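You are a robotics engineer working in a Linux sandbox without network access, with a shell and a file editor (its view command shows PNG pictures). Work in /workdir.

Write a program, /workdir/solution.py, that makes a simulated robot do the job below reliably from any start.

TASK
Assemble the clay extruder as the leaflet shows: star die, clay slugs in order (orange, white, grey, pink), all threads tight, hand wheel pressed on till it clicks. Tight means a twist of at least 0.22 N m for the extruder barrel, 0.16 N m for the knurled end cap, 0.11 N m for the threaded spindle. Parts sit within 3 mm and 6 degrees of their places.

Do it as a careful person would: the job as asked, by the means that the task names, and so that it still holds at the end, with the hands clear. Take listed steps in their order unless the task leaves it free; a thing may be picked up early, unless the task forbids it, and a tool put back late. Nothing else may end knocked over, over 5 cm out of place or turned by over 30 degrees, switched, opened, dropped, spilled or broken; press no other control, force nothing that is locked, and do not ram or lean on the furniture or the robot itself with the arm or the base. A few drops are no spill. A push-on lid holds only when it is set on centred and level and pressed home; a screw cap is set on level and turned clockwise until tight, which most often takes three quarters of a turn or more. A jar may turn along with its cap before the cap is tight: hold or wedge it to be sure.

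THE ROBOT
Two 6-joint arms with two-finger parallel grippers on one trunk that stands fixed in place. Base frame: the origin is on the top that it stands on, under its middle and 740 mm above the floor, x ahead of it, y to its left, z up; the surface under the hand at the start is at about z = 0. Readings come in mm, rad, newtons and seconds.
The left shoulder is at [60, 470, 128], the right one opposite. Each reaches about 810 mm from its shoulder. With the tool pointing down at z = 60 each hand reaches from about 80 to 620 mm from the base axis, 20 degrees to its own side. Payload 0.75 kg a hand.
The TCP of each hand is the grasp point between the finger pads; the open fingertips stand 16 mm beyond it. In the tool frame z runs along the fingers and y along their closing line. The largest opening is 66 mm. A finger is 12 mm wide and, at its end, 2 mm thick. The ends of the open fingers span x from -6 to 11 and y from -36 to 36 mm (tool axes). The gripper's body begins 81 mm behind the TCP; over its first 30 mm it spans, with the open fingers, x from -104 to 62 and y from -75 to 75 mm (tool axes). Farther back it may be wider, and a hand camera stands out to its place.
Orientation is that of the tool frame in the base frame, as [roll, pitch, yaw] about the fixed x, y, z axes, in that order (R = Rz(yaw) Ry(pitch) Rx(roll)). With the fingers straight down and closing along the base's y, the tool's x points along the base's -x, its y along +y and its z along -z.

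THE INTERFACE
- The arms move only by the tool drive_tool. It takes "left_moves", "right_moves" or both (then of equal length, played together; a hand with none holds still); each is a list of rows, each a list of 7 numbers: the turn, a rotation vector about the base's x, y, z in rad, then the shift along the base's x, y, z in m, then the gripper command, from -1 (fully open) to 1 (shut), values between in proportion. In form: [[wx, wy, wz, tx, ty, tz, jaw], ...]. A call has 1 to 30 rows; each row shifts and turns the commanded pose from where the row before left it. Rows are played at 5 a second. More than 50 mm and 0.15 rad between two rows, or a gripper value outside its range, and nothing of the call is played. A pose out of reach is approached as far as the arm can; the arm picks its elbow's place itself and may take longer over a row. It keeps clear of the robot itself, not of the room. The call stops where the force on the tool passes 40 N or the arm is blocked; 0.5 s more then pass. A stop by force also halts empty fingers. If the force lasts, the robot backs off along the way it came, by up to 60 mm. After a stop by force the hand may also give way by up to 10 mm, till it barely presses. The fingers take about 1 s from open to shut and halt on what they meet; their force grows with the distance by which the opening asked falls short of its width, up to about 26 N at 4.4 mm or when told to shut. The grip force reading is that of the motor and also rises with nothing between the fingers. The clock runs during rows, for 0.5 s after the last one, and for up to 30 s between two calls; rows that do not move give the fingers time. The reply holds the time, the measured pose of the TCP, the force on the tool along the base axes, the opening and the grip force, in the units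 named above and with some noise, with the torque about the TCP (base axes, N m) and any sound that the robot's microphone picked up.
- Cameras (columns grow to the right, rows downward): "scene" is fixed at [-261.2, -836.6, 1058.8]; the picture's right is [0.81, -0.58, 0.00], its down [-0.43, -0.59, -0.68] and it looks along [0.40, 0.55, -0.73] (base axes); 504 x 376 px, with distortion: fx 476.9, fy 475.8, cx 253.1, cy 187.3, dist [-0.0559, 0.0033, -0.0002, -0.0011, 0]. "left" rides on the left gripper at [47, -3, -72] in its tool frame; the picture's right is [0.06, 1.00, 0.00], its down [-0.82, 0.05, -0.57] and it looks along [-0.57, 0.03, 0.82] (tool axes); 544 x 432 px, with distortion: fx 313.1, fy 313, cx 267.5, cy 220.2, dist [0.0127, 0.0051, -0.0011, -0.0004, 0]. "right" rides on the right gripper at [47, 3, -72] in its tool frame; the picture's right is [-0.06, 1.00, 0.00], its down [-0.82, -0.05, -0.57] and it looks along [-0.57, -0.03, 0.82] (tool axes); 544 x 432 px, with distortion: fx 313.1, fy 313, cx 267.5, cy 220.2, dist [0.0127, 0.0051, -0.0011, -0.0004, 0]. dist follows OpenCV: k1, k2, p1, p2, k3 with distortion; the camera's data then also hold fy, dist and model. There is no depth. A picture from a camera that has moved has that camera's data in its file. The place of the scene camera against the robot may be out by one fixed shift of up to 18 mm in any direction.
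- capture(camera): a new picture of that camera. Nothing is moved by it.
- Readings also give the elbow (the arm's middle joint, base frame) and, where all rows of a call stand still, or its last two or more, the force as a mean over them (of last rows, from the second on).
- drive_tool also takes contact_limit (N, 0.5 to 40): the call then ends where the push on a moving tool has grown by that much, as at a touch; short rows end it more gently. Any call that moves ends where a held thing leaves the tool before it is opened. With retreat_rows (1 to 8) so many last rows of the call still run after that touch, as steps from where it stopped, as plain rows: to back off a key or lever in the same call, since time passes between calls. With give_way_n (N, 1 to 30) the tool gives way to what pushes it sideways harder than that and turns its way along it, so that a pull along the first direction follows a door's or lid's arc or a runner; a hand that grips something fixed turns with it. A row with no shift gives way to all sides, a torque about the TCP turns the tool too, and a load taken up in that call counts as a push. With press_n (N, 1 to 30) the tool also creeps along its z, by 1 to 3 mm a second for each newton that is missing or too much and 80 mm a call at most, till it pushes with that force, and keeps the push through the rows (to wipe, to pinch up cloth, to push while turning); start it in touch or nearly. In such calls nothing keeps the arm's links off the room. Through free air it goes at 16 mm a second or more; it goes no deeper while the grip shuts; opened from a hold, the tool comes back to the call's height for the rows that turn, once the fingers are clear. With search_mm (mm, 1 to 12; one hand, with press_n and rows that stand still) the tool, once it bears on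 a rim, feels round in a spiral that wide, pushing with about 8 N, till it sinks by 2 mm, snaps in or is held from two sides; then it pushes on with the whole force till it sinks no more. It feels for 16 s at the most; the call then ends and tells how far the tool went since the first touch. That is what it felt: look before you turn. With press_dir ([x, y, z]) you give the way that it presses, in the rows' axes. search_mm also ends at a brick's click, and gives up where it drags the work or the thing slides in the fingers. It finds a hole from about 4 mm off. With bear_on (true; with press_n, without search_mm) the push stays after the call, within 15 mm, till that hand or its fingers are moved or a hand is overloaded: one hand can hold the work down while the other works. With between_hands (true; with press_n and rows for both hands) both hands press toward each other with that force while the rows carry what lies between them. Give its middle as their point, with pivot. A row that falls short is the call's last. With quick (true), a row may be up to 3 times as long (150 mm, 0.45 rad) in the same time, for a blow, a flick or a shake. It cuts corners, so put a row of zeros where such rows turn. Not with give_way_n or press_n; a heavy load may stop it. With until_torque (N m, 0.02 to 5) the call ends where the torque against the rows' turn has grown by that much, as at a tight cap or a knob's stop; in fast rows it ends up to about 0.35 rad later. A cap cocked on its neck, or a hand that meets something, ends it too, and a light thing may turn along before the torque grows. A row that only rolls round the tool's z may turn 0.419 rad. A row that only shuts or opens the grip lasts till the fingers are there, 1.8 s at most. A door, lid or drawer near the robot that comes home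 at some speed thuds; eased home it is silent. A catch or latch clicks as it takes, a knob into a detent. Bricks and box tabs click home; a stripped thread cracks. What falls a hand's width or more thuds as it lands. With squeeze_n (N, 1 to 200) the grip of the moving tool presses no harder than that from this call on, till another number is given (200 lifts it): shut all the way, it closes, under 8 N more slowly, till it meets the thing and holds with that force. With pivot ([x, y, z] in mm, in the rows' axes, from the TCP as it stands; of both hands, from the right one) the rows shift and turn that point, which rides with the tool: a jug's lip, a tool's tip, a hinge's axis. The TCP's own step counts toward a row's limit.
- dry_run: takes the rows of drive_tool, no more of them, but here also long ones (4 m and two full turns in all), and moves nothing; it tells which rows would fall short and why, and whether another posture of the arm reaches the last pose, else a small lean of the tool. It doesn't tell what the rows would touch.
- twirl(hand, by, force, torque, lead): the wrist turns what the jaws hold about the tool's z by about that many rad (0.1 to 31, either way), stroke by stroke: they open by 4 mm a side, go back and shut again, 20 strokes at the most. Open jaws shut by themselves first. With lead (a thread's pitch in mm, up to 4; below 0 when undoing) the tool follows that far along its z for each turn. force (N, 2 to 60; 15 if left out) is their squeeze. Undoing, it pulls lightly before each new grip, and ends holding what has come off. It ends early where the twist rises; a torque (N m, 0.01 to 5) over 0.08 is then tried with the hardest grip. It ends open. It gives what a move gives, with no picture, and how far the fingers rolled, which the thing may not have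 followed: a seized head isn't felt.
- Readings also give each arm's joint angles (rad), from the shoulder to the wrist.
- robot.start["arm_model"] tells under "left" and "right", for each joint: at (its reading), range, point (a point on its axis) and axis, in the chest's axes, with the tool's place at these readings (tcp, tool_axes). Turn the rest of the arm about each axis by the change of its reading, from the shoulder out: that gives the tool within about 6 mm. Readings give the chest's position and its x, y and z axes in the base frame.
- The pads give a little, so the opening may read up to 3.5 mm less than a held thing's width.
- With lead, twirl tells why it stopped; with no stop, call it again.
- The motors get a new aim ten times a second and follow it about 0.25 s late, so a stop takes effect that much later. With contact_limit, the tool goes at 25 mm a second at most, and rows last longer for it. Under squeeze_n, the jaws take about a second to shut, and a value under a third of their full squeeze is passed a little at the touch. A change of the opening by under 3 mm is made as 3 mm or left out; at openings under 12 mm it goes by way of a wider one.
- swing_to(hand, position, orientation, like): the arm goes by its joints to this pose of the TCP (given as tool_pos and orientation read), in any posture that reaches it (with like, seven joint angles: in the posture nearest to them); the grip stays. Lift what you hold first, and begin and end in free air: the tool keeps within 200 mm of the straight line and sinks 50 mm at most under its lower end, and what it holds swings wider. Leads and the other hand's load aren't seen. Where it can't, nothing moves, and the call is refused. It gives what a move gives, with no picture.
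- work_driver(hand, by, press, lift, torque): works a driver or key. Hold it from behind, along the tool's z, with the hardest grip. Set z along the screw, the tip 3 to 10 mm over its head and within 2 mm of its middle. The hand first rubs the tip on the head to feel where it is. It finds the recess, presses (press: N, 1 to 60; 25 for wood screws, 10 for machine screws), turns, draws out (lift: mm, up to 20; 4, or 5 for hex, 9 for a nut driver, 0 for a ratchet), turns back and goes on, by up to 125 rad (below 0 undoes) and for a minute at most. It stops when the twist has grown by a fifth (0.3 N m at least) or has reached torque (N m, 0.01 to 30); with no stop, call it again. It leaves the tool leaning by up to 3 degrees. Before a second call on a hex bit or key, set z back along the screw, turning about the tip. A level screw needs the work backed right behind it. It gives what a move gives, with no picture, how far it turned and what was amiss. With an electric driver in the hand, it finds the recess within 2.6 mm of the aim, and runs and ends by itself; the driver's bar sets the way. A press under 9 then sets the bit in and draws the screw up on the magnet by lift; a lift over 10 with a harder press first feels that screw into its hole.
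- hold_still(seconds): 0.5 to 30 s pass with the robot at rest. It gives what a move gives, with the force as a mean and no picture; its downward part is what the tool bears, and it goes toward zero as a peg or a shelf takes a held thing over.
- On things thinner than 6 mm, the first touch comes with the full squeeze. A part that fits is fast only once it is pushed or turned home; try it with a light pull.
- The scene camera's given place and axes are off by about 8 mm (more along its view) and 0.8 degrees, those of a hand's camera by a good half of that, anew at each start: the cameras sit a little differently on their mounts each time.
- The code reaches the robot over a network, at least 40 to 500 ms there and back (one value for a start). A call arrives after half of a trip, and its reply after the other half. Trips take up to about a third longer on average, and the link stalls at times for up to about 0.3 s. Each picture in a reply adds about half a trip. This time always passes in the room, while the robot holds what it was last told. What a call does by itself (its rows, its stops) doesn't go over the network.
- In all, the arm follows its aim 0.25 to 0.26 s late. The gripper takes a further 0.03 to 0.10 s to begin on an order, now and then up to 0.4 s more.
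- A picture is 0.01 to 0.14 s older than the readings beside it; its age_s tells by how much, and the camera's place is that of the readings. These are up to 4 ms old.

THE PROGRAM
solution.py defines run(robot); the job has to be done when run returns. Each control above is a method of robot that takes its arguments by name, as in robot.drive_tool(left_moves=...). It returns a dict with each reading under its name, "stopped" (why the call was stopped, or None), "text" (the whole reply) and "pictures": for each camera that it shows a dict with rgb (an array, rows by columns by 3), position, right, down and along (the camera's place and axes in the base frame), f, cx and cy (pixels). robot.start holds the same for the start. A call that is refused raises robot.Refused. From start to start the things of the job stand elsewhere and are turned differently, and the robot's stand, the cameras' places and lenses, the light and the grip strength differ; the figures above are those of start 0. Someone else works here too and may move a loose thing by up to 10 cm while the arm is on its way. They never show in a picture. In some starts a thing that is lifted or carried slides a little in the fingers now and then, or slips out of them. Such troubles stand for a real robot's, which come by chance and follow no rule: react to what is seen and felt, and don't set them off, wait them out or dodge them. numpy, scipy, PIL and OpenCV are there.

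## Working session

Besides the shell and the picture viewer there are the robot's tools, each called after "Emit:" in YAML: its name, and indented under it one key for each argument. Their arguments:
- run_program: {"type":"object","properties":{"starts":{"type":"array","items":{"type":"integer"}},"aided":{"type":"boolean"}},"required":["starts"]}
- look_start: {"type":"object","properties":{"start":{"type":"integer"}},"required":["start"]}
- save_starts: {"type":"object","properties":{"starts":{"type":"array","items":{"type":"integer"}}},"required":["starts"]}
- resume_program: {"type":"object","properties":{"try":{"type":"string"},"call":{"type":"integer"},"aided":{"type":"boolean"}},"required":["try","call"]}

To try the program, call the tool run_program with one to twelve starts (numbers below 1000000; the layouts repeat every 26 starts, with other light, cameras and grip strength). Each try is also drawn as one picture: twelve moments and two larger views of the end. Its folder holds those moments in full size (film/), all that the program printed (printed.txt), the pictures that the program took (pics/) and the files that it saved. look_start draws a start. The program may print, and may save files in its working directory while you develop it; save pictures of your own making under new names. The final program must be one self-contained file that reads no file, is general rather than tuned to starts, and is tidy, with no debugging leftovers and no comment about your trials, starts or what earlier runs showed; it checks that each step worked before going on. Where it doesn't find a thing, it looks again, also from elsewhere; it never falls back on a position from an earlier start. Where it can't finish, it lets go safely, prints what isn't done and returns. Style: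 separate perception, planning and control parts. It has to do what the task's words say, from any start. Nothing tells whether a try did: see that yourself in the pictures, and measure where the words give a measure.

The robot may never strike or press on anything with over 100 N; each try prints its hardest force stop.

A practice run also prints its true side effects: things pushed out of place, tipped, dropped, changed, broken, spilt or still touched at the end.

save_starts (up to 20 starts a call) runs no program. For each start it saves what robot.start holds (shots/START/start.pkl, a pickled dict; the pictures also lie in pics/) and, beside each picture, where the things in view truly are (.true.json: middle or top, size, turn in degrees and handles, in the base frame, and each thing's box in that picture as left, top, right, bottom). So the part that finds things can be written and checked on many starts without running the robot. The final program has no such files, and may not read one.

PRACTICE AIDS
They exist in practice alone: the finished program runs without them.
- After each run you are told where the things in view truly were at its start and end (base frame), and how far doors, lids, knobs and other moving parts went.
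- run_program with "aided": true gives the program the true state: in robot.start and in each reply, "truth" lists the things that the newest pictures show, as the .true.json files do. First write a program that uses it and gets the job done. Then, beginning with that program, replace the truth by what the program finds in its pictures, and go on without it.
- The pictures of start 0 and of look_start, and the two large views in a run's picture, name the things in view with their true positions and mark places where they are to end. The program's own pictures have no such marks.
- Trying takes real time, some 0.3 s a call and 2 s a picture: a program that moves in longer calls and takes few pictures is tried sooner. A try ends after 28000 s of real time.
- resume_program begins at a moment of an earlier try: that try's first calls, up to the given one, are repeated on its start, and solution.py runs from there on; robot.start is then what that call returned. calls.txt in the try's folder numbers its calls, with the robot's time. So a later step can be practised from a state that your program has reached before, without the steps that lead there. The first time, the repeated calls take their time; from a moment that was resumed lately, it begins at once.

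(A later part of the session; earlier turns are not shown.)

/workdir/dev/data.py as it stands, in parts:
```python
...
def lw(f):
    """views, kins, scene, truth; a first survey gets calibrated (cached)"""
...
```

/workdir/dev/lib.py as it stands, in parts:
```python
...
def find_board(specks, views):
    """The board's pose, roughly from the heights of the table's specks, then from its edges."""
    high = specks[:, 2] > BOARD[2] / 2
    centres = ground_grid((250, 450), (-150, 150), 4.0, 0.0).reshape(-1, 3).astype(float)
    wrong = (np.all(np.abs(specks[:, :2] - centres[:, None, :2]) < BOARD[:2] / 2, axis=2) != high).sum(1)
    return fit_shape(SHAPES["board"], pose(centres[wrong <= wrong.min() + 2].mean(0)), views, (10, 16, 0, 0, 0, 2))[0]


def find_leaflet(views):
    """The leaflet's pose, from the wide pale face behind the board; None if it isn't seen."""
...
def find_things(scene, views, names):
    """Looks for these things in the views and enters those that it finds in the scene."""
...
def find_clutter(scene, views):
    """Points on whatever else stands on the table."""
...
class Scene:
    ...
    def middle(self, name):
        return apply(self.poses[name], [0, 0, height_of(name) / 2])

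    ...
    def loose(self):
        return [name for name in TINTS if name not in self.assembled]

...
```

```bash
cd /workdir/runs && grep -v "settle\|fits " 057_start83/log.txt | awk '/CHECKPOINT s02/,0' | cut -c1-260 | head -70
```

```text
CHECKPOINT s02 call 67 t 146.7 cpu 30 06:00:46
DONE bring the stand within reach
relay holder tool [290.4 110.6  46.3] tilt 0.0 yaw 120.0 held [ 1.5  0.  37. ] tilt 0.0 yaw 180.0 66.0
hover holder left [290.9 111.5  97.9] tilt 0.4 yaw 119.9 seen [289.2 111.5   9.3] tilt 0.0 yaw -60.2 moved [-0.45 -0.43 -0.01] q 0.96 
  gripped 43.2 18.0 held [ 2.2 -0.4 38.2] tilt 0.2 yaw -179.9 
  in hand [ 1.6  0.5 37.1] tilt 1.5 yaw -180.0 [ 0.   -0.03 -1.  ] 0.78 opening 43.2 at [288.7 115.4  48.3] tilt 1.9 yaw -60.0 
  shine 1547.7766952514648 22.2679500579834 1
  hex yaw 1.0 
set down holder standing [150.  -0.   0.] tilt 0.0 yaw -74.0 [150.9  -1.6  37.1] tilt 1.5 yaw 105.0
  in hand [ 1.6  0.5 37.1] tilt 1.5 yaw 179.0 [ 0.   -0.03 -1.  ] 0.80 opening 43.2 at [150.5  -1.6  33.2] tilt 0.4 yaw -74.0 
hover holder right [150.7  -0.8  89.1] tilt 0.6 yaw -97.8 seen [150.3  -2.5  -0.9] tilt 0.0 yaw 82.1 moved [ 0.18 -2.35 -0.94] q 1.05 
  gripped 42.9 17.8 held [ 2.1 -0.4 38.1] tilt 0.3 yaw 179.8 
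  in hand [ 1.3 -0.  37.9] tilt 0.3 yaw 179.8 [-0.   -0.01 -1.  ] 0.80 opening 42.9 at [149.9  -3.   37.4] tilt 0.9 yaw 82.0 
  shine 1753.2456970214844 0.7343521118164062 23
  hex yaw 45.0 
  in hand [ 1.2 -0.  37.9] tilt 0.3 yaw 156.8 [-0.   -0.01 -1.  ] 0.79 opening 42.9 at [ 313.7 -109.4   85.5] tilt 1.1 yaw 60.5 
  aim stand [ 333.6 -151.     9.6] tilt 0.0 yaw 88.9 moved [-0.54 -0.83  2.23] 0.49 
  in hand [ 1.4  0.  37.8] tilt 0.4 yaw 156.8 [-0.   -0.01 -1.  ] 0.72 opening 42.9 at [ 330.5 -151.2   61.7] tilt 0.7 yaw 60.9 
  lowered tool [ 334.1 -150.5   92.8] tilt 0.5 yaw -142.7 F [0.5, 0.0, 0.4] M [-0.01, 0.04, 0.01] op 42.9
  holder 0.6850264130891688 tool [ 335.1 -150.3   75.5] tilt 0.5 yaw -142.6 F [-0.64, 0.04, 4.96] M [0.11, -0.03, 0.04] op 42.9
  gauge holder [0.46 0.19 0.53] was 0.0 0.74 
CHECKPOINT s03 call 105 t 226.5 cpu 31 06:02:05
DONE seat the die holder
relay star die tool [232.2 102.5  29.4] tilt 0.0 yaw 120.0 held [ 1.5  0.  20.8] tilt 0.0 yaw 180.0 58
hover star die left [234.2 104.   80.4] tilt 0.8 yaw 120.0 seen [231.5 103.4   8.5] tilt 0.0 yaw -60.0 moved [-0.04 -0.4  -0.08] q 0.82 
  gripped 33.3 13.9 held [ 1.8  0.  19.9] tilt 0.1 yaw -179.8 
  in hand [ 1.7 -0.1 18.6] tilt 0.8 yaw -179.8 [ 0.01  0.01 -1.  ] 0.81 opening 33.3 at [231.7 105.5  50.5] tilt 0.9 yaw -60.0 
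set down star die standing [170.  -0.   0.] tilt 0.0 yaw -60.2 [170.8  -1.6  18.6] tilt 0.8 yaw 120.0
  in hand [ 1.7 -0.1 18.6] tilt 0.7 yaw -179.8 [ 0.01  0.01 -1.  ] 0.77 opening 33.3 at [169.8   1.2  31.4] tilt 0.6 yaw -60.2 
hover star die right [167.9  -3.1  72.4] tilt 0.5 yaw -108.2 seen [169.3  -3.4  -0.5] tilt 0.0 yaw 71.7 moved [ 0.36 -2.96 -0.47] q 0.78 
  gripped 33.3 13.5 held [ 2.3  0.2 21.3] tilt 0.2 yaw -179.9 
  in hand [ 1.1 -0.1 20.2] tilt 0.7 yaw -179.8 [ 0.01  0.01 -1.  ] 0.70 opening 33.3 at [169.3  -5.   37.7] tilt 0.5 yaw 71.7 
  in hand [ 1.1 -0.  20.3] tilt 0.6 yaw -179.8 [ 0.01  0.01 -1.  ] 0.76 opening 33.3 at [ 306.1 -112.7  100.4] tilt 0.3 yaw 45.0 
  aim holder [ 333.9 -150.9   37.4] tilt 0.0 yaw 88.9 moved [0.29 0.07 0.43] 0.74 
  in hand [ 1.1 -0.1 20.2] tilt 0.6 yaw -179.8 [ 0.01  0.01 -1.  ] 0.77 opening 33.3 at [ 332.1 -151.6   86. ] tilt 0.1 yaw 44.8 
  lowered tool [ 334.5 -149.9   92.3] tilt 0.5 yaw -135.2 F [1.1, -0.8, 0.4] M [-0.03, 0.0, 0.01] op 33.3
  die in by 3.619496226178171 tool [ 334.  -150.7   88.6] tilt 0.8 yaw -135.1 F [0.26, 1.08, 2.83] M [-0.04, 0.0, 0.0] op 33.3
  peek star die 
  in tube star die [ 0.  -0.5  3. ] 0.95
CHECKPOINT s04 call 144 t 309.0 cpu 33 06:03:21
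DONE put the star die in
relay barrel tool [433.7  71.4  31.8] tilt 35.2 yaw 114.9 held [-46.1   0.   39.4] tilt 55.0 yaw 180.0 58
hover barrel left [420.1 100.7  73.5] tilt 34.7 yaw 115.2 seen [467.8   5.8  26.5] tilt 89.8 yaw 110.5 moved [  8.64 -10.83   0.3 ] q 0.00 
FOUND shift 0 barrel q0.66 !! at [416.  49.  26.]
relay barrel tool [421.8  36.9  31.8] tilt 34.9 yaw -65.3 held [-46.1   0.   39.4] tilt 55.0 yaw 180.0 58
hover barrel right [431.5  10.7  67.3] tilt 34.5 yaw -65.8 seen [396.7  89.9  27.1] tilt 89.9 yaw 114.6 moved [ 0.19 -1.86  1.13] q 0.53 
  gripped 33.0 24.5 held [-44.7   0.1  39.9] tilt 54.9 yaw 179.8 
  in hand [-44.5  -0.1  39.8] tilt 54.8 yaw 179.8 [ 0.82  0.   -0.58] 0.42 opening 33.0 at [393.7  88.9  58.5] tilt 89.3 yaw 57.2 
set down barrel standing [170. -40.   0.] tilt 0.0 yaw -135.0 [165.  -44.8  59.3] tilt 54.8 yaw 45.2
  in hand [-44.   -0.2  39.5] tilt 55.2 yaw 179.8 [ 0.82  0.   -0.57] 0.48 opening 33.0 at [169.8 -37.9  46.7] tilt 1.5 yaw -133.6 
hover barrel right [168.6 -40.4 141.8] tilt 0.6 yaw -98.6 seen [168.6 -38.1  -0.1] tilt 0.0 yaw 80.9 moved [-0.65  1.47 -0.09] q 0.71 
  gripped 32.6 24.1 held [ 2.1 -0.3 87.5] tilt 0.2 yaw -179.8 
  in hand [ 0.9 -1.8 86.2] tilt 1.3 yaw 179.9 [ 0.01  0.02 -1.  ] 0.50 opening 32.6 at [169.6 -40.9  38.3] tilt 1.4 yaw 80.9 
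  in hand [ 1.3 -1.3 86.3] tilt 1.0 yaw 180.0 [ 0.    0.02 -1.  ] 0.66 opening 32.6 at [ 305.7 -113.8  100.3] tilt 0.1 yaw 45.4 
  aim holder [ 334.  -150.9   36.9] tilt 0.0 yaw 88.9 moved [ 0.15 -0.03 -0.06] 0.75 
  in hand [ 1.3 -1.2 86.3] tilt 0.9 yaw 180.0 [ 0.    0.02 -1.  ] 0.62 opening 32.6 at [ 334.6 -149.4   84.5] tilt 0.4 yaw 45.0 
  lowered tool [ 334.7 -150.3  159.7] tilt 0.9 yaw -135.2 F [0.0, 0.0, 0.5] M [-0.02, 0.02, -0.02] op 32.6
  rests 7.392444623079783 tool [ 334.8 -149.8  156.7] tilt 0.9 yaw -135.1 F [-0.46, 0.32, 4.71] M [0.05, -0.15, -0.04] op 32.6
  in hand [ 1.6 -1.1 86.2] tilt 0.8 yaw 180.0 [-0.    0.01 -1.  ] 0.65 opening 32.6 at [ 306.3 -116.5   98.4] tilt 0.3 yaw 44.9 
  aim holder [ 335.5 -149.9   37.3] tilt 0.0 yaw 88.9 moved [1.48 1.   0.34] 0.19 
TROUBLE screw the barrel tight the holder is not where it was 
  in hand [ 1.7 -1.  86.2] tilt 0.8 yaw 179.9 [-0.    0.01 -1.  ] 0.64 opening 32.6 at [ 306.2 -116.5   98.4] tilt 0.3 yaw 45.0 
set down barrel standing [170. -40.   0.] tilt 0.0 yaw 75.1 [170.5 -38.5  86.2] tilt 0.8 yaw -105.0
  in hand [ 1.6 -1.  86.1] tilt 0.8 yaw 179.9 [-0.    0.01 -1.  ] 0.57 opening 32.6 at [169.4 -38.2  33. ] tilt 0.5 yaw 75.1 
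FOUND shift 0 stand q0.98 !! at [ 334. -150.   31.]; block q1.00 !! at [ 442. -319.   32.]; cap q0.89 !! at [ 328. -339.   21.]; orange slug q0.83 !! at [ 159. -121.    7.]; pink slug q0.80 !! at [476. -38.  17.]; wheel q1.21 !! at [482. 233.  19.]; square die
FOUND shift 0 barrel MISSING
FOUND shift 0 barrel MISSING
  gauge barrel [0.02 0.66 4.56] was 3.2 0.11 
TROUBLE screw the barrel tight the barrel is not on the holder 
FOUND shift 0 stand q0.98 !! at [ 334. -150.   31.]; block q1.00 !! at [ 442. -319.   32.]; cap q0.89 !! at [ 328. -339.   21.]; orange slug q0.86 !! at [ 159. -120.    7.]; pink slug q0.76 !! at [476. -39.  17.]; wheel q1.16 !! at [482. 233.  19.]; square die
```

```bash
cd /workdir/dev && cat > t14.py <<'EOF'
from data import *
import faulthandler,resource; faulthandler.dump_traceback_later(150,exit=True)
t=time.time(); V,k,sc,truth=lw('057_start80/w001'); print('cal',time.time()-t,flush=True)
sc.poses['board']=find_board(sc.specks,V); print(sc.poses['board'][:3,3],time.time()-t,flush=True)
l=find_leaflet(V); sc.poses['leaflet']=l; print(l[:3,3],time.time()-t,flush=True)
find_things(sc,V,sc.loose()); print({n:np.round(sc.middle(n)) for n in sc.poses},time.time()-t,flush=True)
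print(len(find_clutter(sc,V)),time.time()-t, resource.getrusage(resource.RUSAGE_SELF).ru_maxrss/1e3,'MB')
EOF
python3 t14.py; ls -la --time-style=full-iso ../runs/057_start80 ../runs/057_start79/w001* ../runs/057_start79/s01.ck; free -m; dmesg 2>/dev/null | tail -5; cat /sys/fs/cgroup/memory.max /sys/fs/cgroup/memory.events 2>/dev/null
```

```text
cal 8.663370847702026
[371.8    2.64   0.  ] 8.969939470291138
[550.82   5.79   0.  ] 9.353575468063354
{'board': array([372.,   3.,   4.]), 'leaflet': array([551.,   6., 132.]), 'stand': array([443., -38.,  33.]), 'block': array([ 445., -265.,   32.]), 'holder': array([291., 163.,  27.]), 'cap': array([ 477., -164.,   21.]), 'star die': array([309., -46.,  13.]), 'orange slug': array([130.,   6.,   7.]), 'pink slug': array([ 376., -189.,   17.]), 'wheel': array([370., 281.,  19.]), 'piston': array([ 344., -236.,   18.]), 'square die': array([289., 328.,  14.]), 'barrel': array([384., 199.,  26.]), 'spindle': array([ 392., -318.,   20.]), 'white slug': array([ 247., -371.,   17.]), 'grey slug': array([ 128., -253.,    8.])} 23.383532285690308
78 23.598641633987427 489.644 MB
-rw-r--r-- 1 agent agent   17176 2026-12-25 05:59:47.500449191 +0000 ../runs/057_start79/s01.ck
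-rw-r--r-- 1 agent agent 6062017 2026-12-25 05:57:39.146160659 +0000 ../runs/057_start79/w001_survey.pkl

../runs/057_start80:
total 6848
drwxr-xr-x   4 agent agent    4096 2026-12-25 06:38:45.822250814 +0000 .
drwxr-xr-x 147 agent agent    4096 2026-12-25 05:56:57.910159151 +0000 ..
-rw-r--r--   1 agent agent     652 1970-01-01 00:00:00.000000000 +0000 calls.txt
drwxr-xr-x   2 agent agent    4096 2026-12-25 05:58:17.950162077 +0000 film
-rw-r--r--   1 agent agent 1375868 1970-01-01 00:00:00.000000000 +0000 film.png
-rw-r--r--   1 agent agent       0 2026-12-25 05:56:39.290158471 +0000 log.txt
drwxr-xr-x   2 agent agent    4096 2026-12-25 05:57:15.107596404 +0000 pics
-rw-r--r--   1 agent agent       0 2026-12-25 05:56:38.709776994 +0000 printed.txt
-rw-r--r--   1 agent agent   16316 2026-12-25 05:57:15.150159782 +0000 raw.txt
-rw-r--r--   1 agent agent  119851 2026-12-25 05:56:38.363204124 +0000 solution.py
-rw-r--r--   1 agent agent   14561 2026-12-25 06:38:45.825569686 +0000 w001_survey.cal
-rw-r--r--   1 agent agent 5458208 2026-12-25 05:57:15.494159794 +0000 w001_survey.pkl
               total        used        free      shared  buff/cache   available
Mem:            3984         343        3135          13         755        3641
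Swap:              0           0           0
```

```bash
cd /workdir/runs && grep -v "settle\|fits " 057_start79/log.txt | awk '/CHECKPOINT s04/,0' | cut -c1-230 | head -60
```

```text
CHECKPOINT s04 call 253 t 559.3 cpu 59 06:08:26
DONE put the star die in
hover barrel right [163.5   2.4 143.8] tilt 0.2 yaw -107.6 seen [169.3   0.2   0.5] tilt 0.0 yaw 72.1 moved [ 0.53 -0.05  0.76] q 0.73 
  gripped 32.8 24.6 held [ 2.  -0.3 87.2] tilt 0.3 yaw -179.8 
  in hand [ 0.9 -0.5 85.9] tilt 0.6 yaw -179.8 [ 0.01  0.01 -1.  ] 0.56 opening 32.8 at [169.2  -2.2  38.9] tilt 0.9 yaw 71.8 
  in hand [ 1.2 -0.  85.8] tilt 0.4 yaw -179.8 [ 0.01  0.   -1.  ] 0.60 opening 32.8 at [244.2 -72.8 101.1] tilt 0.5 yaw 59.8 
  aim holder [ 278.2 -102.1   36.7] tilt 0.0 yaw 91.4 moved [-0.94 -0.05 -0.25] 0.75 
  in hand [ 1.3  0.1 85.7] tilt 0.3 yaw -179.8 [ 0.01 -0.   -1.  ] 0.63 opening 32.8 at [ 277.5 -102.4   85. ] tilt 0.3 yaw 60.2 
  lowered tool [ 278.7 -101.4  159.8] tilt 0.2 yaw -119.9 F [0.4, -0.2, 0.8] M [-0.02, 0.01, 0.01] op 32.8
  rests 0.4313700861315368 tool [ 279.1 -101.1  149.1] tilt 0.0 yaw -120.0 F [-0.17, 0.95, 5.04] M [-0.02, 0.13, 0.06] op 32.8
  gauge barrel [ 0.55 -0.32  0.46] was 1.9 0.63 
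  stroke 4.976012386685785 False tool [ 278.1 -103.   146.4] tilt 0.7 yaw 96.7 F [-0.2, -1.0, 0.7] M [0.1, -0.06, 0.05] op 33.6
  gauge barrel [ 0.45 -1.93  0.34] was 0.0 0.65 
  stroke 4.986784310959362 False tool [ 279.  -103.   147.5] tilt 0.4 yaw 96.4 F [-1.6, -0.8, 2.1] M [0.11, 0.03, 0.06] op 32.8
  gauge barrel [ 1.44 -0.83  0.34] was 0.0 0.65 
  stroke 4.995302502110563 False tool [ 279.5 -101.1  148.7] tilt 0.4 yaw 96.0 F [0.1, 1.4, 6.6] M [-0.06, 0.13, 0.09] op 33.9
TURN OVER barrel 
  in hand [-0.1 -0.1 -9.9] tilt 0.8 yaw -177.0 [ 0.01 -0.    1.  ] 0.61 opening 33.6 at [ 279.1 -103.4  195.3] tilt 1.2 yaw -87.4 
set down barrel as held [ 110.2 -179.3   95.2] tilt 0.8 yaw 72.0 [ 110.1 -179.4   85.3] tilt 0.0 yaw -105.0
  #304 drive_tool {} STOPPED stopped in row 26 (right hand): the held thing left the tool; the commanded pose is now the measured one
TROUBLE screw the barrel tight the barrel slipped out of the right hand 
FOUND shift 0 stand q0.93 !! at [ 277. -101.   31.]; block q0.96 !! at [ 435. -272.   31.]; cap q0.88 !! at [ 289. -281.   21.]; orange slug q0.81 !! at [108.  27.   8.]; pink slug q0.79 !! at [ 484. -104.   17.]; wheel q1.15 !! a
relay barrel tool [  72.9 -270.9   22.6] tilt 0.3 yaw -113.8 held [-57.   0.   5.] tilt 90.0 yaw 0.0 58
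hover barrel right [  75.1 -272.3   79.8] tilt 0.5 yaw -113.5 seen [  96.8 -218.8   17.3] tilt 89.7 yaw -117.2 moved [ 0.92 -0.15 -0.6 ] q 0.52 
  gripped 31.9 24.7 held [-57.4  -1.    5. ] tilt 89.9 yaw 21.6 
  in hand [-57.9  -0.1   3.4] tilt 89.8 yaw 26.4 [ 1. -0.  0.] 0.57 opening 31.9 at [  97.1 -221.2   63.4] tilt 89.6 yaw -145.2 
set down barrel lying [ 122.3 -134.1   17.1] tilt 90.0 yaw 165.0 [ 107.2 -190.    20.8] tilt 0.2 yaw -105.0
  in hand [-57.8  -0.    3.3] tilt 89.8 yaw 35.7 [1. 0. 0.] 0.53 opening 31.9 at [ 119.7 -135.    45.3] tilt 89.8 yaw 95.7 
relay barrel tool [ 109.9 -197.7   28.4] tilt 41.5 yaw -120.8 held [-46.1   0.   47.4] tilt 55.0 yaw 180.0 46
hover barrel right [ 119.7 -230.5   72. ] tilt 41.9 yaw -120.7 seen [ 124.5 -133.9   17.4] tilt 90.0 yaw -15.2 moved [ 2.6  -0.28  0.31] q 0.64 
  gripped 33.1 25.1 held [-46.5   1.2  46.5] tilt 55.1 yaw 179.5 
  #362 drive_tool {} STOPPED stopped in row 6 (right hand): the held thing left the tool; the commanded pose is now the measured one
TROUBLE screw the barrel tight the barrel slipped out of the right hand 
  #363 HEARD thud
FOUND shift 0 stand q0.93 !! at [ 277. -103.   31.]; block q0.95 !! at [ 435. -272.   31.]; cap q0.89 !! at [ 289. -281.   21.]; orange slug q0.85 !! at [109.  27.   8.]; pink slug q0.81 !! at [ 484. -105.   17.]; wheel q1.21 !! a
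FOUND shift 0 barrel MISSING
FOUND shift 0 barrel MISSING
  gauge barrel [ 2.3  -0.12  1.61] was 3.2 0.17 
TROUBLE screw the barrel tight the barrel is not on the holder 
FOUND shift 0 stand q0.93 !! at [ 276. -103.   31.]; block q0.97 !! at [ 435. -272.   31.]; cap q0.89 !! at [ 289. -282.   21.]; orange slug q0.82 !! at [109.  27.   8.]; pink slug q0.82 !! at [ 483. -105.   17.]; wheel q1.24 !! a
FOUND shift 0 barrel MISSING
FOUND shift 0 barrel MISSING
  gauge barrel [2.43 2.12 4.7 ] was 3.2 0.18 
TROUBLE screw the barrel tight the barrel is not on the holder 
FOUND shift 0 stand q0.93 !! at [ 276. -101.   31.]; block q0.95 !! at [ 435. -273.   31.]; cap q0.89 !! at [ 289. -282.   21.]; orange slug q0.83 !! at [109.  27.   8.]; pink slug q0.83 !! at [ 483. -104.   17.]; wheel q1.25 !! a
FOUND shift 0 barrel MISSING
FOUND shift 0 barrel MISSING
  gauge barrel [ 2.5  -1.31  2.93] was 3.2 0.17 
TROUBLE screw the barrel tight the barrel is not on the holder 
END {} t 1597.8
```

View /workdir/runs/057_start79/film.png

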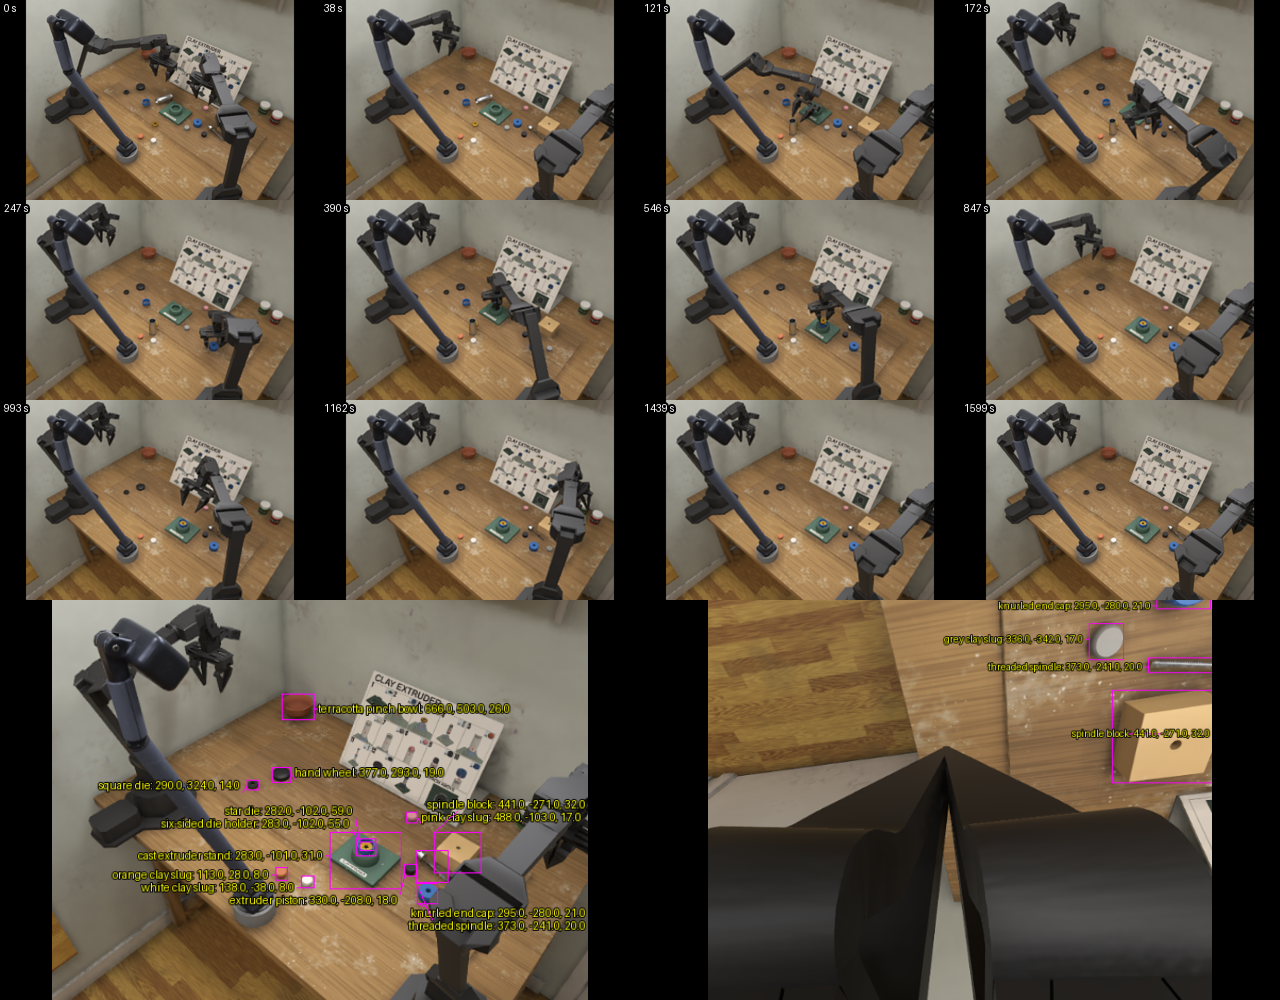

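```bash
cd /workdir/dev && cat src/40_views.py src/45_fit.py
```

```text
# ======================================================================================
# Perception: pictures and self-calibration
# ======================================================================================


def sample(image, uv):
    """Bilinear lookup at pixel places of any shape."""
    flat = np.asarray(uv, np.float32).reshape(-1, 2)
    rows = np.resize(flat, (-(-len(flat) // 1024), 1024, 2))
    values = cv2.remap(image, rows, None, cv2.INTER_LINEAR, borderMode=cv2.BORDER_REPLICATE)
    return values.reshape(-1, *image.shape[2:])[:len(flat)].reshape(*np.shape(uv)[:-1], *image.shape[2:])


def ground_grid(x_range, y_range, step, z):
    x, y = np.meshgrid(np.arange(*x_range, step), np.arange(*y_range, step), indexing="ij")
    return np.stack([x, y, np.full(x.shape, z)], -1).astype(np.float32)


class View:
    """A picture of a hand camera with the posture that it was taken from."""

    def __init__(self, picture, kin, read_joints, opening):
        self.rgb = np.ascontiguousarray(picture["rgb"])
        self.focal = np.array([picture["f"], picture.get("fy", picture["f"])])
        self.middle = np.array([picture["cx"], picture["cy"]]) - 0.5
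        self.dist = np.array(picture.get("dist", np.zeros(5)), float)
        self.kin, self.read_joints, self.opening = kin, read_joints, opening
        self.smooth = cv2.GaussianBlur(self.rgb.astype(np.float32), (0, 0), 0.8)
        self.slopes = [cv2.Scharr(self.smooth, -1, *way, scale=1 / 32) for way in ((1, 0), (0, 1))]
        self.colours = None
        self.place()

    def place(self):
        """Takes over the arm's present calibration and masks the fingers."""
        self.tool = self.kin.tool(self.read_joints + self.kin.offsets)
        self.camera = self.tool @ self.kin.mount
        self.eye = self.camera[:3, 3]
        self.open_area = np.ones(self.rgb.shape[:2], np.uint8)
        front, tip_front, tip_back, back = FINGER_OUTLINE
        outline = np.array([front + 0.7 * (front - tip_front), tip_front, tip_back, back,
                            back + [0, 90, 0], front + [-12, 90, -30]]) + [0, self.opening / 2, 0]
        for side in (1, -1):
            corners = self.project(apply(self.tool, outline * [1, side, 1]), distorted=False)
            cv2.fillPoly(self.open_area, [np.round(corners).astype(np.int32)], 0)
        self.open_area = cv2.erode(self.open_area, np.ones((7, 7)), borderValue=0)

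    def project(self, points, camera=None, distorted=True):
        camera = self.camera if camera is None else camera
        local = (points - camera[:3, 3]) @ camera[:3, :3]
        xy = local[..., :2] / np.maximum(local[..., 2:], 1e-3)
        if distorted:
            xy = np.clip(xy, -3, 3)
            x, y = xy[..., 0], xy[..., 1]
            k1, k2, p1, p2, _ = self.dist
            r = x * x + y * y
            gain = 1 + r * (k1 + k2 * r)
            xy = np.stack([x * gain + 2 * p1 * x * y + p2 * (r + 2 * x * x),
                           y * gain + 2 * p2 * x * y + p1 * (r + 2 * y * y)], -1)
        return xy * self.focal + self.middle

    def directions(self, uv):
        """Unit rays through pixels, in the camera's own axes."""
        K = np.array([[self.focal[0], 0, self.middle[0]], [0, self.focal[1], self.middle[1]], [0, 0, 1]])
        xy = cv2.undistortPoints(np.asarray(uv, float).reshape(-1, 1, 2), K, self.dist).reshape(-1, 2)
        return unit(np.c_[xy, np.ones(len(xy))])

    def shows(self, uv):
        return sample(self.open_area, uv) > 0


def finger_edges(view, mount):
    """Pixels along both fingers' outlines and the outward normals there."""
    points, ahead, signs = [], [], []
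    for side in (1, -1):
        outline = (FINGER_OUTLINE + [0, view.opening / 2, 0]) * [1, side, 1]
        for a, b, steps in ((0, 1, np.linspace(0.1, 0.95, 24)), (1, 2, np.linspace(0.2, 0.8, 6)),
                            (2, 3, np.linspace(0.05, 0.7, 16))):
            points.append(outline[a] + steps[:, None] * (outline[b] - outline[a]))
            ahead.append(points[-1] + unit(outline[b] - outline[a]))
            signs += [side] * len(steps)
    uv = view.project(np.vstack(points), mount)
    along = unit(view.project(np.vstack(ahead), mount) - uv)
    return uv, np.c_[along[:, 1], -along[:, 0]] * np.array(signs)[:, None]


def peak_offset(before, at, after):
    """Where a parabola through three samples peaks, from the middle one."""
    return np.clip(0.5 * (before - after) / np.minimum(before - 2 * at + after, -1e-9), -1, 1)


def find_fingers(views):
    """Locates the fingers in one hand's pictures: a first mount and their outline's pixels."""
    view = views[0]
    image = np.median([v.smooth.mean(2) for v in views], axis=0).astype(np.float32)
    logs = np.log(image + 10)

    def contrast(mount, gap):
        uv, normal = finger_edges(view, mount)
        return np.minimum(sample(logs, uv + gap * normal) - sample(logs, uv - gap * normal), 0.8).sum()

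    mount = view.kin.mount
    for steps, gap in (((np.arange(-10, 11, 2), np.arange(-10, 11, 2), np.arange(-18, 19, 3)), 6),
                       ((np.arange(-2, 2.1, 0.7), np.arange(-2, 2.1, 0.7), np.arange(-4, 4.1, 1)), 2.5)):
        mount = max((mount @ pose(d) for d in itertools.product(*steps)), key=lambda m: contrast(m, gap))
    uv, normal = finger_edges(view, mount)
    reach = np.arange(-6, 6.1, 0.5)
    slope = np.gradient(sample(image, uv[:, None] + reach[:, None] * normal[:, None]), axis=1)
    slope = cv2.GaussianBlur(slope, (5, 1), 1.0)
    best, rows = 1 + slope[:, 1:-1].argmax(1), np.arange(len(uv))
    fine = peak_offset(slope[rows, best - 1], slope[rows, best], slope[rows, best + 1])
    edge = uv + (reach[best] + 0.5 * fine)[:, None] * normal
    inside = np.all((edge > 6) & (edge < np.array(image.shape[::-1]) - 7), axis=1)
    return mount, edge, inside & (slope[rows, best] > 1)


def track_grain(views, search):
    """Follows specks of the table from picture to picture: rows of view, track, u, v."""
    step, half = 0.8, 14
    grid = ground_grid((60, 640), (-560, 520), step, BOARD[2])
    flats = []
    for view in views:
        uv = view.project(grid).astype(np.float32)
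        r, g, b = cv2.split(cv2.GaussianBlur(view.smooth, (0, 0), 2))
        wood = cv2.morphologyEx(((r > 1.06 * g) & (g > 1.04 * b)).astype(np.uint8), cv2.MORPH_CLOSE, np.ones((9, 9)))
        usable = cv2.remap(wood * view.open_area, uv, None, cv2.INTER_NEAREST)
        usable[np.linalg.norm(grid - view.eye, axis=-1) > 500] = 0
        flat = cv2.remap(np.log(view.rgb.mean(2, dtype=np.float32) + 10), uv, None, cv2.INTER_CUBIC)
        flats.append((cv2.GaussianBlur(flat, (0, 0), 1.0) - cv2.GaussianBlur(flat, (0, 0), 5),
                      cv2.erode(usable, np.ones((25, 25)), borderValue=0)))
    rows, count, span = [], 0, half + int(search / step)
    for i, (flat, usable) in enumerate(flats):
        specks = cv2.goodFeaturesToTrack(flat, 70, 0.03, 18, mask=usable, blockSize=7)
        for col, row in [] if specks is None else specks.reshape(-1, 2).astype(int):
            patch = flat[row - half:row + half + 1, col - half:col + half + 1]
            if patch.shape != (2 * half + 1,) * 2:
                continue
            seen = [(i, grid[row, col])]
            for j, (other, other_usable) in enumerate(flats):
                if j == i or not other_usable[row, col]:
                    continue
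                top, left = max(0, row - span), max(0, col - span)
                match = cv2.matchTemplate(other[top:row + span + 1, left:col + span + 1], patch, cv2.TM_CCOEFF_NORMED)
                r, c = np.unravel_index(match.argmax(), match.shape)
                rivals = match.copy()
                rivals[max(0, r - 4):r + 5, max(0, c - 4):c + 5] = 0
                if (match[r, c] > max(0.72, rivals.max() + 0.1) and 0 < r < len(match) - 1
                        and 0 < c < match.shape[1] - 1 and other_usable[top + r + half, left + c + half]):
                    fine = [peak_offset(*match[r - 1:r + 2, c]), peak_offset(*match[r, c - 1:c + 2]), 0]
                    seen.append((j, grid[top + r + half, left + c + half] + step * np.array(fine)))
            if len(seen) > 1:
                rows += [(j, count, *views[j].project(place)) for j, place in seen]
                count += 1
    return np.array(rows).reshape(-1, 4)


def table_level(heights):
    """The table's height among specks that lie on it or on the board."""
    levels = np.arange(-7, 7.1, 0.5)[:, None]
    misses = np.minimum(np.abs(heights - levels), np.abs(heights - levels - BOARD[2]))
    return levels[np.minimum(misses, 2.5).sum(1).argmin(), 0]


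def calibrate(views):
    """Fits both arms' joint offsets and camera mounts to the fingers and the table's grain.

    Returns the tracked specks of the table in the base frame.
    """
    arms = list({id(v.kin): v.kin for v in views}.values())
    arm_of = [arms.index(v.kin) for v in views]
    fingers = []
    for kin in arms:
        own = [v for v in views if v.kin is kin]
        kin.mount, edge, good = find_fingers(own)
        fingers.append((own[0], kin.mount, edge, good))
    spread = np.tile(np.r_[np.array([1.0, 0.5, 0.5, 3, 3, 3]) * DEG, 5, 5, 5, np.full(3, 0.4 * DEG)], len(arms))

    def unpack(x):
        x = (x * spread).reshape(-1, 12)
        return x[:, :6], [f[1] @ pose(d[6:9], rot_vec(d[9:])) for f, d in zip(fingers, x)]

    def intersect(x, levels, trust):
        offsets, mounts = unpack(x)
        cameras = np.array([v.kin.tool(v.read_joints + offsets[a]) @ mounts[a] for v, a in zip(views, arm_of)])
        rays, eyes = np.einsum("nij,nj->ni", cameras[seen_in, :3, :3], local), cameras[seen_in, :3, 3]
        across = np.eye(3) - rays[:, :, None] * rays[:, None, :]
        A, b = np.add.reduceat(across, first), np.add.reduceat(np.einsum("nij,nj->ni", across, eyes), first)
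        A[:, 2, 2] += trust ** 2
        b[:, 2] += trust ** 2 * levels
        points = np.linalg.solve(A, b[..., None])[..., 0]
        return points, np.einsum("nij,nj->ni", across, points[track] - eyes)

    def errors(x, levels, trust):
        points, misses = intersect(x, levels, trust)
        outlines = []
        for (view, _, edge, good), mount in zip(fingers, unpack(x)[1]):
            uv, normal = finger_edges(view, mount)
            outlines.append(((uv - edge) * normal).sum(1)[good])
        return np.concatenate([misses.ravel(), trust * (points[:, 2] - levels), *outlines, 0.5 * x])

    x = np.zeros(len(spread))
    for search, scales in ((45, (8, 2, 0.6)), (12, (0.4,))):
        for view in views:
            view.place()
        rows = track_grain(views, search)
        if len(rows) < 150:
            raise Trouble("the table shows too little grain to calibrate the cameras")
        seen_in, track = rows[:, 0].astype(int), rows[:, 1].astype(int)
        first = np.flatnonzero(np.diff(track, prepend=-1))
        local = np.vstack([views[j].directions(uv) for j, uv in zip(seen_in, rows[:, 2:])])
        levels, trust = np.full(len(first), BOARD[2] * 0.7), np.full(len(first), 0.05)
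        for scale in scales:
            x = least_squares(errors, x, loss="cauchy", f_scale=scale, max_nfev=12, args=(levels, trust)).x
        for _ in range(2):
            points, misses = intersect(x, levels, np.full(len(first), 0.02))
            heights = points[:, 2] - table_level(points[:, 2])
            levels = np.where(heights > BOARD[2] / 2, BOARD[2], 0.0)
            sure = (np.abs(heights - levels) < 2.5) & (np.maximum.reduceat(np.abs(misses).max(1), first) < 1)
            trust = np.where(sure, 0.5, 0.02)
            x = least_squares(errors, x, loss="soft_l1", f_scale=0.3, max_nfev=8, args=(levels, trust)).x
        for kin, offsets, mount in zip(arms, *unpack(x)):
            kin.offsets, kin.mount = offsets, mount
    for view in views:
        view.place()
    if sure.mean() < 0.5:
        raise Trouble("the pictures of the table do not agree with each other")
    return points[sure]



# ======================================================================================
# Perception: fitting a shape to edges
# ======================================================================================


def visible_outline(shape, T, view, others=()):
    """Pieces of a shape's edges that a view shows: places, pixels, normals, weights and which are on the border.

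    others are (shape, pose) pairs that may stand in the way. On the border the normals point outwards.
    """
    eye, pieces = apply(inverse(T), view.eye), []
    for solid in shape:
        own = solid.outline(eye)
        for other in shape:
            if other is not solid:
                own = own[~other.hides(own[:, :3], eye)]
        pieces.append(own)
    points, extents, outwards = (vectors @ T[:3, :3].T for vectors in np.split(np.vstack(pieces), 3, axis=1))
    points = points + T[:3, 3]
    uv = view.project(points)
    clear = view.shows(uv) & ((points - view.eye) @ view.camera[:3, 2] > 20)
    for other, place in others:
        back = inverse(place)
        for solid in other:
            clear[clear] = ~solid.hides(apply(back, points[clear]), apply(back, view.eye))
    points, uv, extents, outwards = points[clear], uv[clear], extents[clear], outwards[clear]
    along = view.project(points + extents / 2) - view.project(points - extents / 2)
    normals = unit(along[:, ::-1] * [1, -1])
    normals[((view.project(points + outwards) - uv) * normals).sum(1) < 0] *= -1
    return points, uv, normals, np.minimum(np.linalg.norm(along, axis=1) / 3, 1.5), outwards.any(1)


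def edges_across(view, uv, normal, reach, tint, border):
    """The four clearest edges on each line through a pixel: their offsets and strengths (0 to about 1).

    On the border of a thing of some tint, those count most that have the tint on their inner side.
    """
    steps = np.arange(-int(reach) - 1, int(reach) + 2.0)
    pixels = uv[:, None] + steps[:, None] * normal[:, None]
    du, dv = (sample(slope, pixels) for slope in view.slopes)
    nu, nv = normal.T[:, :, None, None]
    across, along = np.linalg.norm(du * nu + dv * nv, axis=-1), np.linalg.norm(dv * nu - du * nv, axis=-1)
    power = np.maximum(across ** 2 - 3 * along ** 2, 0)
    strength = power / (power + (0.035 * (sample(view.smooth, pixels).mean(-1) + 30)) ** 2) * view.shows(pixels)
    if tint:
        shares = share_of(tint, sample(against_wood(view), pixels))
        falls = cv2.filter2D(shares, -1, np.array([[1, 1, 1, 0, -1, -1, -1]]) / 3, borderType=cv2.BORDER_REPLICATE)
        strength *= 1 + np.clip(3 * falls, -0.9, 0.5) * border[:, None]
    before, at, after = across[:, :-2], across[:, 1:-1], across[:, 2:]
    strength = strength[:, 1:-1] * (at > before) * (at >= after) * (0.5 + 0.5 * at / (at.max(1, keepdims=True) + 1e-6))
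    best = np.argsort(-strength, axis=1)[:, :4]
    return [np.take_along_axis(a, best, 1) for a in (steps[1:-1] + peak_offset(before, at, after), strength)]


def edge_evidence(shape, T, views, others, reach, pivot, tint):
    """For each visible piece of edge: pixels moved per change of pose, nearby edges and a weight."""
    found = []
    for view in views:
        points, uv, normal, weight, border = visible_outline(shape, T, view, others)
        if len(points) > 5:
            slopes = np.stack([((view.project(points + 0.1 * axis) - uv) * normal).sum(1) * 10 for axis in np.eye(3)], 1)
            pixels = min(4 + reach * np.linalg.norm(slopes, axis=1).max(), 40)
            edges = edges_across(view, uv, normal, pixels, tint, border)
            found.append((np.c_[slopes, np.cross(points - pivot, slopes)], *edges, weight))
    return [np.concatenate(column) for column in zip(*found)]


def fit_shape(shape, T, views, spread, others=(), about=None, tint=None):
    """Moves a shape from a guessed pose onto the edges in some views.

    spread tells how far off the guess may be: three shifts (mm) and three turns (degrees),
    along the axes of the pose about. Returns the pose and the share of its outline that lies on edges.
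    """
    about = pose(T[:3, 3]) if about is None else about
    scale = np.kron(np.eye(2), about[:3, :3]) * (np.array(spread, float) * [1, 1, 1, DEG, DEG, DEG])
    guess, x = T, np.zeros(6)
    for reach, widths in ((1.5 * max(spread[:3]), (2.0, 1.4)), (0.5, (1.4, 1.0, 0.8)), (0.0, (0.8, 0.7, 0.7))):
        evidence = edge_evidence(shape, T, views, others, reach, about[:3, 3] + scale[:3] @ x, tint)
        if not evidence:
            return T, 0.0
        J, offsets, strengths, weights = evidence
        J, step = J @ scale, np.zeros(6)

        def support(moves, width):
            misses = offsets - moves[..., None]
            return misses, strengths * np.exp(-0.5 * (misses / width) ** 2)

        if reach > 0.5:
            pixels = np.sqrt(weights @ J ** 2 / weights.sum())
            counts = np.minimum(np.ceil(1.5 * pixels / 1.8) * (pixels > 1), 12)
            while np.prod(2 * counts + 1) > 3000:
                counts[counts.argmax()] -= 1
            grid = np.array(list(itertools.product(*(np.linspace(-1.5, 1.5, 2 * int(n) + 1) * (n > 0) for n in counts))))
            some = slice(None, None, len(J) // 250 + 1)
            near = strengths[some] * np.exp(-0.125 * (offsets[some] - (grid @ J[some].T)[..., None]) ** 2)
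            step = grid[(near.max(-1) @ weights[some] * np.exp(-0.02 * (grid ** 2).sum(1))).argmax()]
        for width in widths * 2:
            misses, votes = support(J @ step, width)
            rows, best = np.arange(len(J)), votes.argmax(1)
            trust = 0.3 * weights * votes[rows, best]
            step = step + np.linalg.solve(J.T @ (trust[:, None] * J) + np.eye(6), J.T @ (trust * misses[rows, best]) - x - step)
        x = x + step
        change = scale @ x
        T = pose(about[:3, 3] + change[:3], rot_vec(change[3:])) @ shifted(guess, -about[:3, 3])
    return T, float(support(J @ step, 1.0)[1].max(1) @ weights / (weights.sum() + 5))
```

```bash
cd /workdir/dev && head -24 src/10_geometry.py; grep -n "slopes\|\.colours\|\.rgb" src/*.py harness.py | cut -c1-170; grep -h "^set down barrel" ../runs/05[27]_start*/log.txt | sed 's/\[ */[/g' | awk -F'[][]' '{split($2,a," "); split($1,b," "); k=b[4]; x=a[1]+0; c[k" "(x<200?"rear":"board")]++} END {for (k in c) print k, c[k]}'; grep -c "barrel slipped" ../runs/0[345]*_start*/log.txt | awk -F: '{s+=$2; n++} END {print s, "barrel slips in", n}'
```

```text
"""Assembles the clay extruder with two arms and their hand cameras.

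The file has four parts: models (geometry, robot, things), perception, planning and control.
Lengths are in mm, angles in rad, poses are 4 x 4 matrices in the base frame.
"""
import heapq
import itertools
import math
from dataclasses import dataclass
from functools import cache, lru_cache, partial

import cv2
import numpy as np
from scipy.optimize import least_squares
from scipy.spatial import ConvexHull
from scipy.spatial.distance import cdist
from scipy.spatial.transform import Rotation


class Trouble(Exception):
    """A step did not work; the message tells what was seen or felt."""


# ======================================================================================
src/40_views.py:24:        self.rgb = np.ascontiguousarray(picture["rgb"])
src/40_views.py:29:        self.smooth = cv2.GaussianBlur(self.rgb.astype(np.float32), (0, 0), 0.8)
src/40_views.py:30:        self.slopes = [cv2.Scharr(self.smooth, -1, *way, scale=1 / 32) for way in ((1, 0), (0, 1))]
src/40_views.py:31:        self.colours = None
src/40_views.py:39:        self.open_area = np.ones(self.rgb.shape[:2], np.uint8)
src/40_views.py:128:        flat = cv2.remap(np.log(view.rgb.mean(2, dtype=np.float32) + 10), uv, None, cv2.INTER_CUBIC)
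src/45_fit.py:42:    du, dv = (sample(slope, pixels) for slope in view.slopes)
src/45_fit.py:63:            slopes = np.stack([((view.project(points + 0.1 * axis) - uv) * normal).sum(1) * 10 for axis in np.eye(3)], 1)
src/45_fit.py:64:            pixels = min(4 + reach * np.linalg.norm(slopes, axis=1).max(), 40)
src/45_fit.py:66:            found.append((np.c_[slopes, np.cross(points - pivot, slopes)], *edges, weight))
src/50_find.py:21:    if view.colours is None:
src/50_find.py:30:        view.colours = cv2.merge([red, blue, g - cv2.resize(total / count, g.shape[::-1])])
src/50_find.py:31:    return view.colours
src/50_find.py:179:    along, slopes = np.linspace(0, height_of(name), 55), np.linspace(-0.4, 0.4, 81)
src/50_find.py:182:    heights = (floors - slopes[:, None] * (along - BALANCE[name])).max(1)
src/50_find.py:183:    R = turn_onto(T[:3, 2], unit(T[:3, 2] * [1, 1, 0]) + slopes[heights.argmin()] * UP) @ T[:3, :3]
harness.py:55:def pic_of(view): return dict(rgb=view.rgb,f=view.focal[0],fy=view.focal[1],cx=view.middle[0]+.5,cy=view.middle[1]+.5,dist=view.dist)
harness.py:57:    _N[0]+=1; pic=pic_of(view); pic['rgb']=cv2.imencode('.png',view.rgb)[1]
harness.py:63:        pic=pic_of(v); pic['rgb']=cv2.imencode('.png',v.rgb)[1]; out.append((job.arm_of(v.kin).side,pic,v.read_joints,v.opening))
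standing rear 29
as board 4
lying rear 14
lying board 4
standing board 14
as rear 12
15 barrel slips in 105
```

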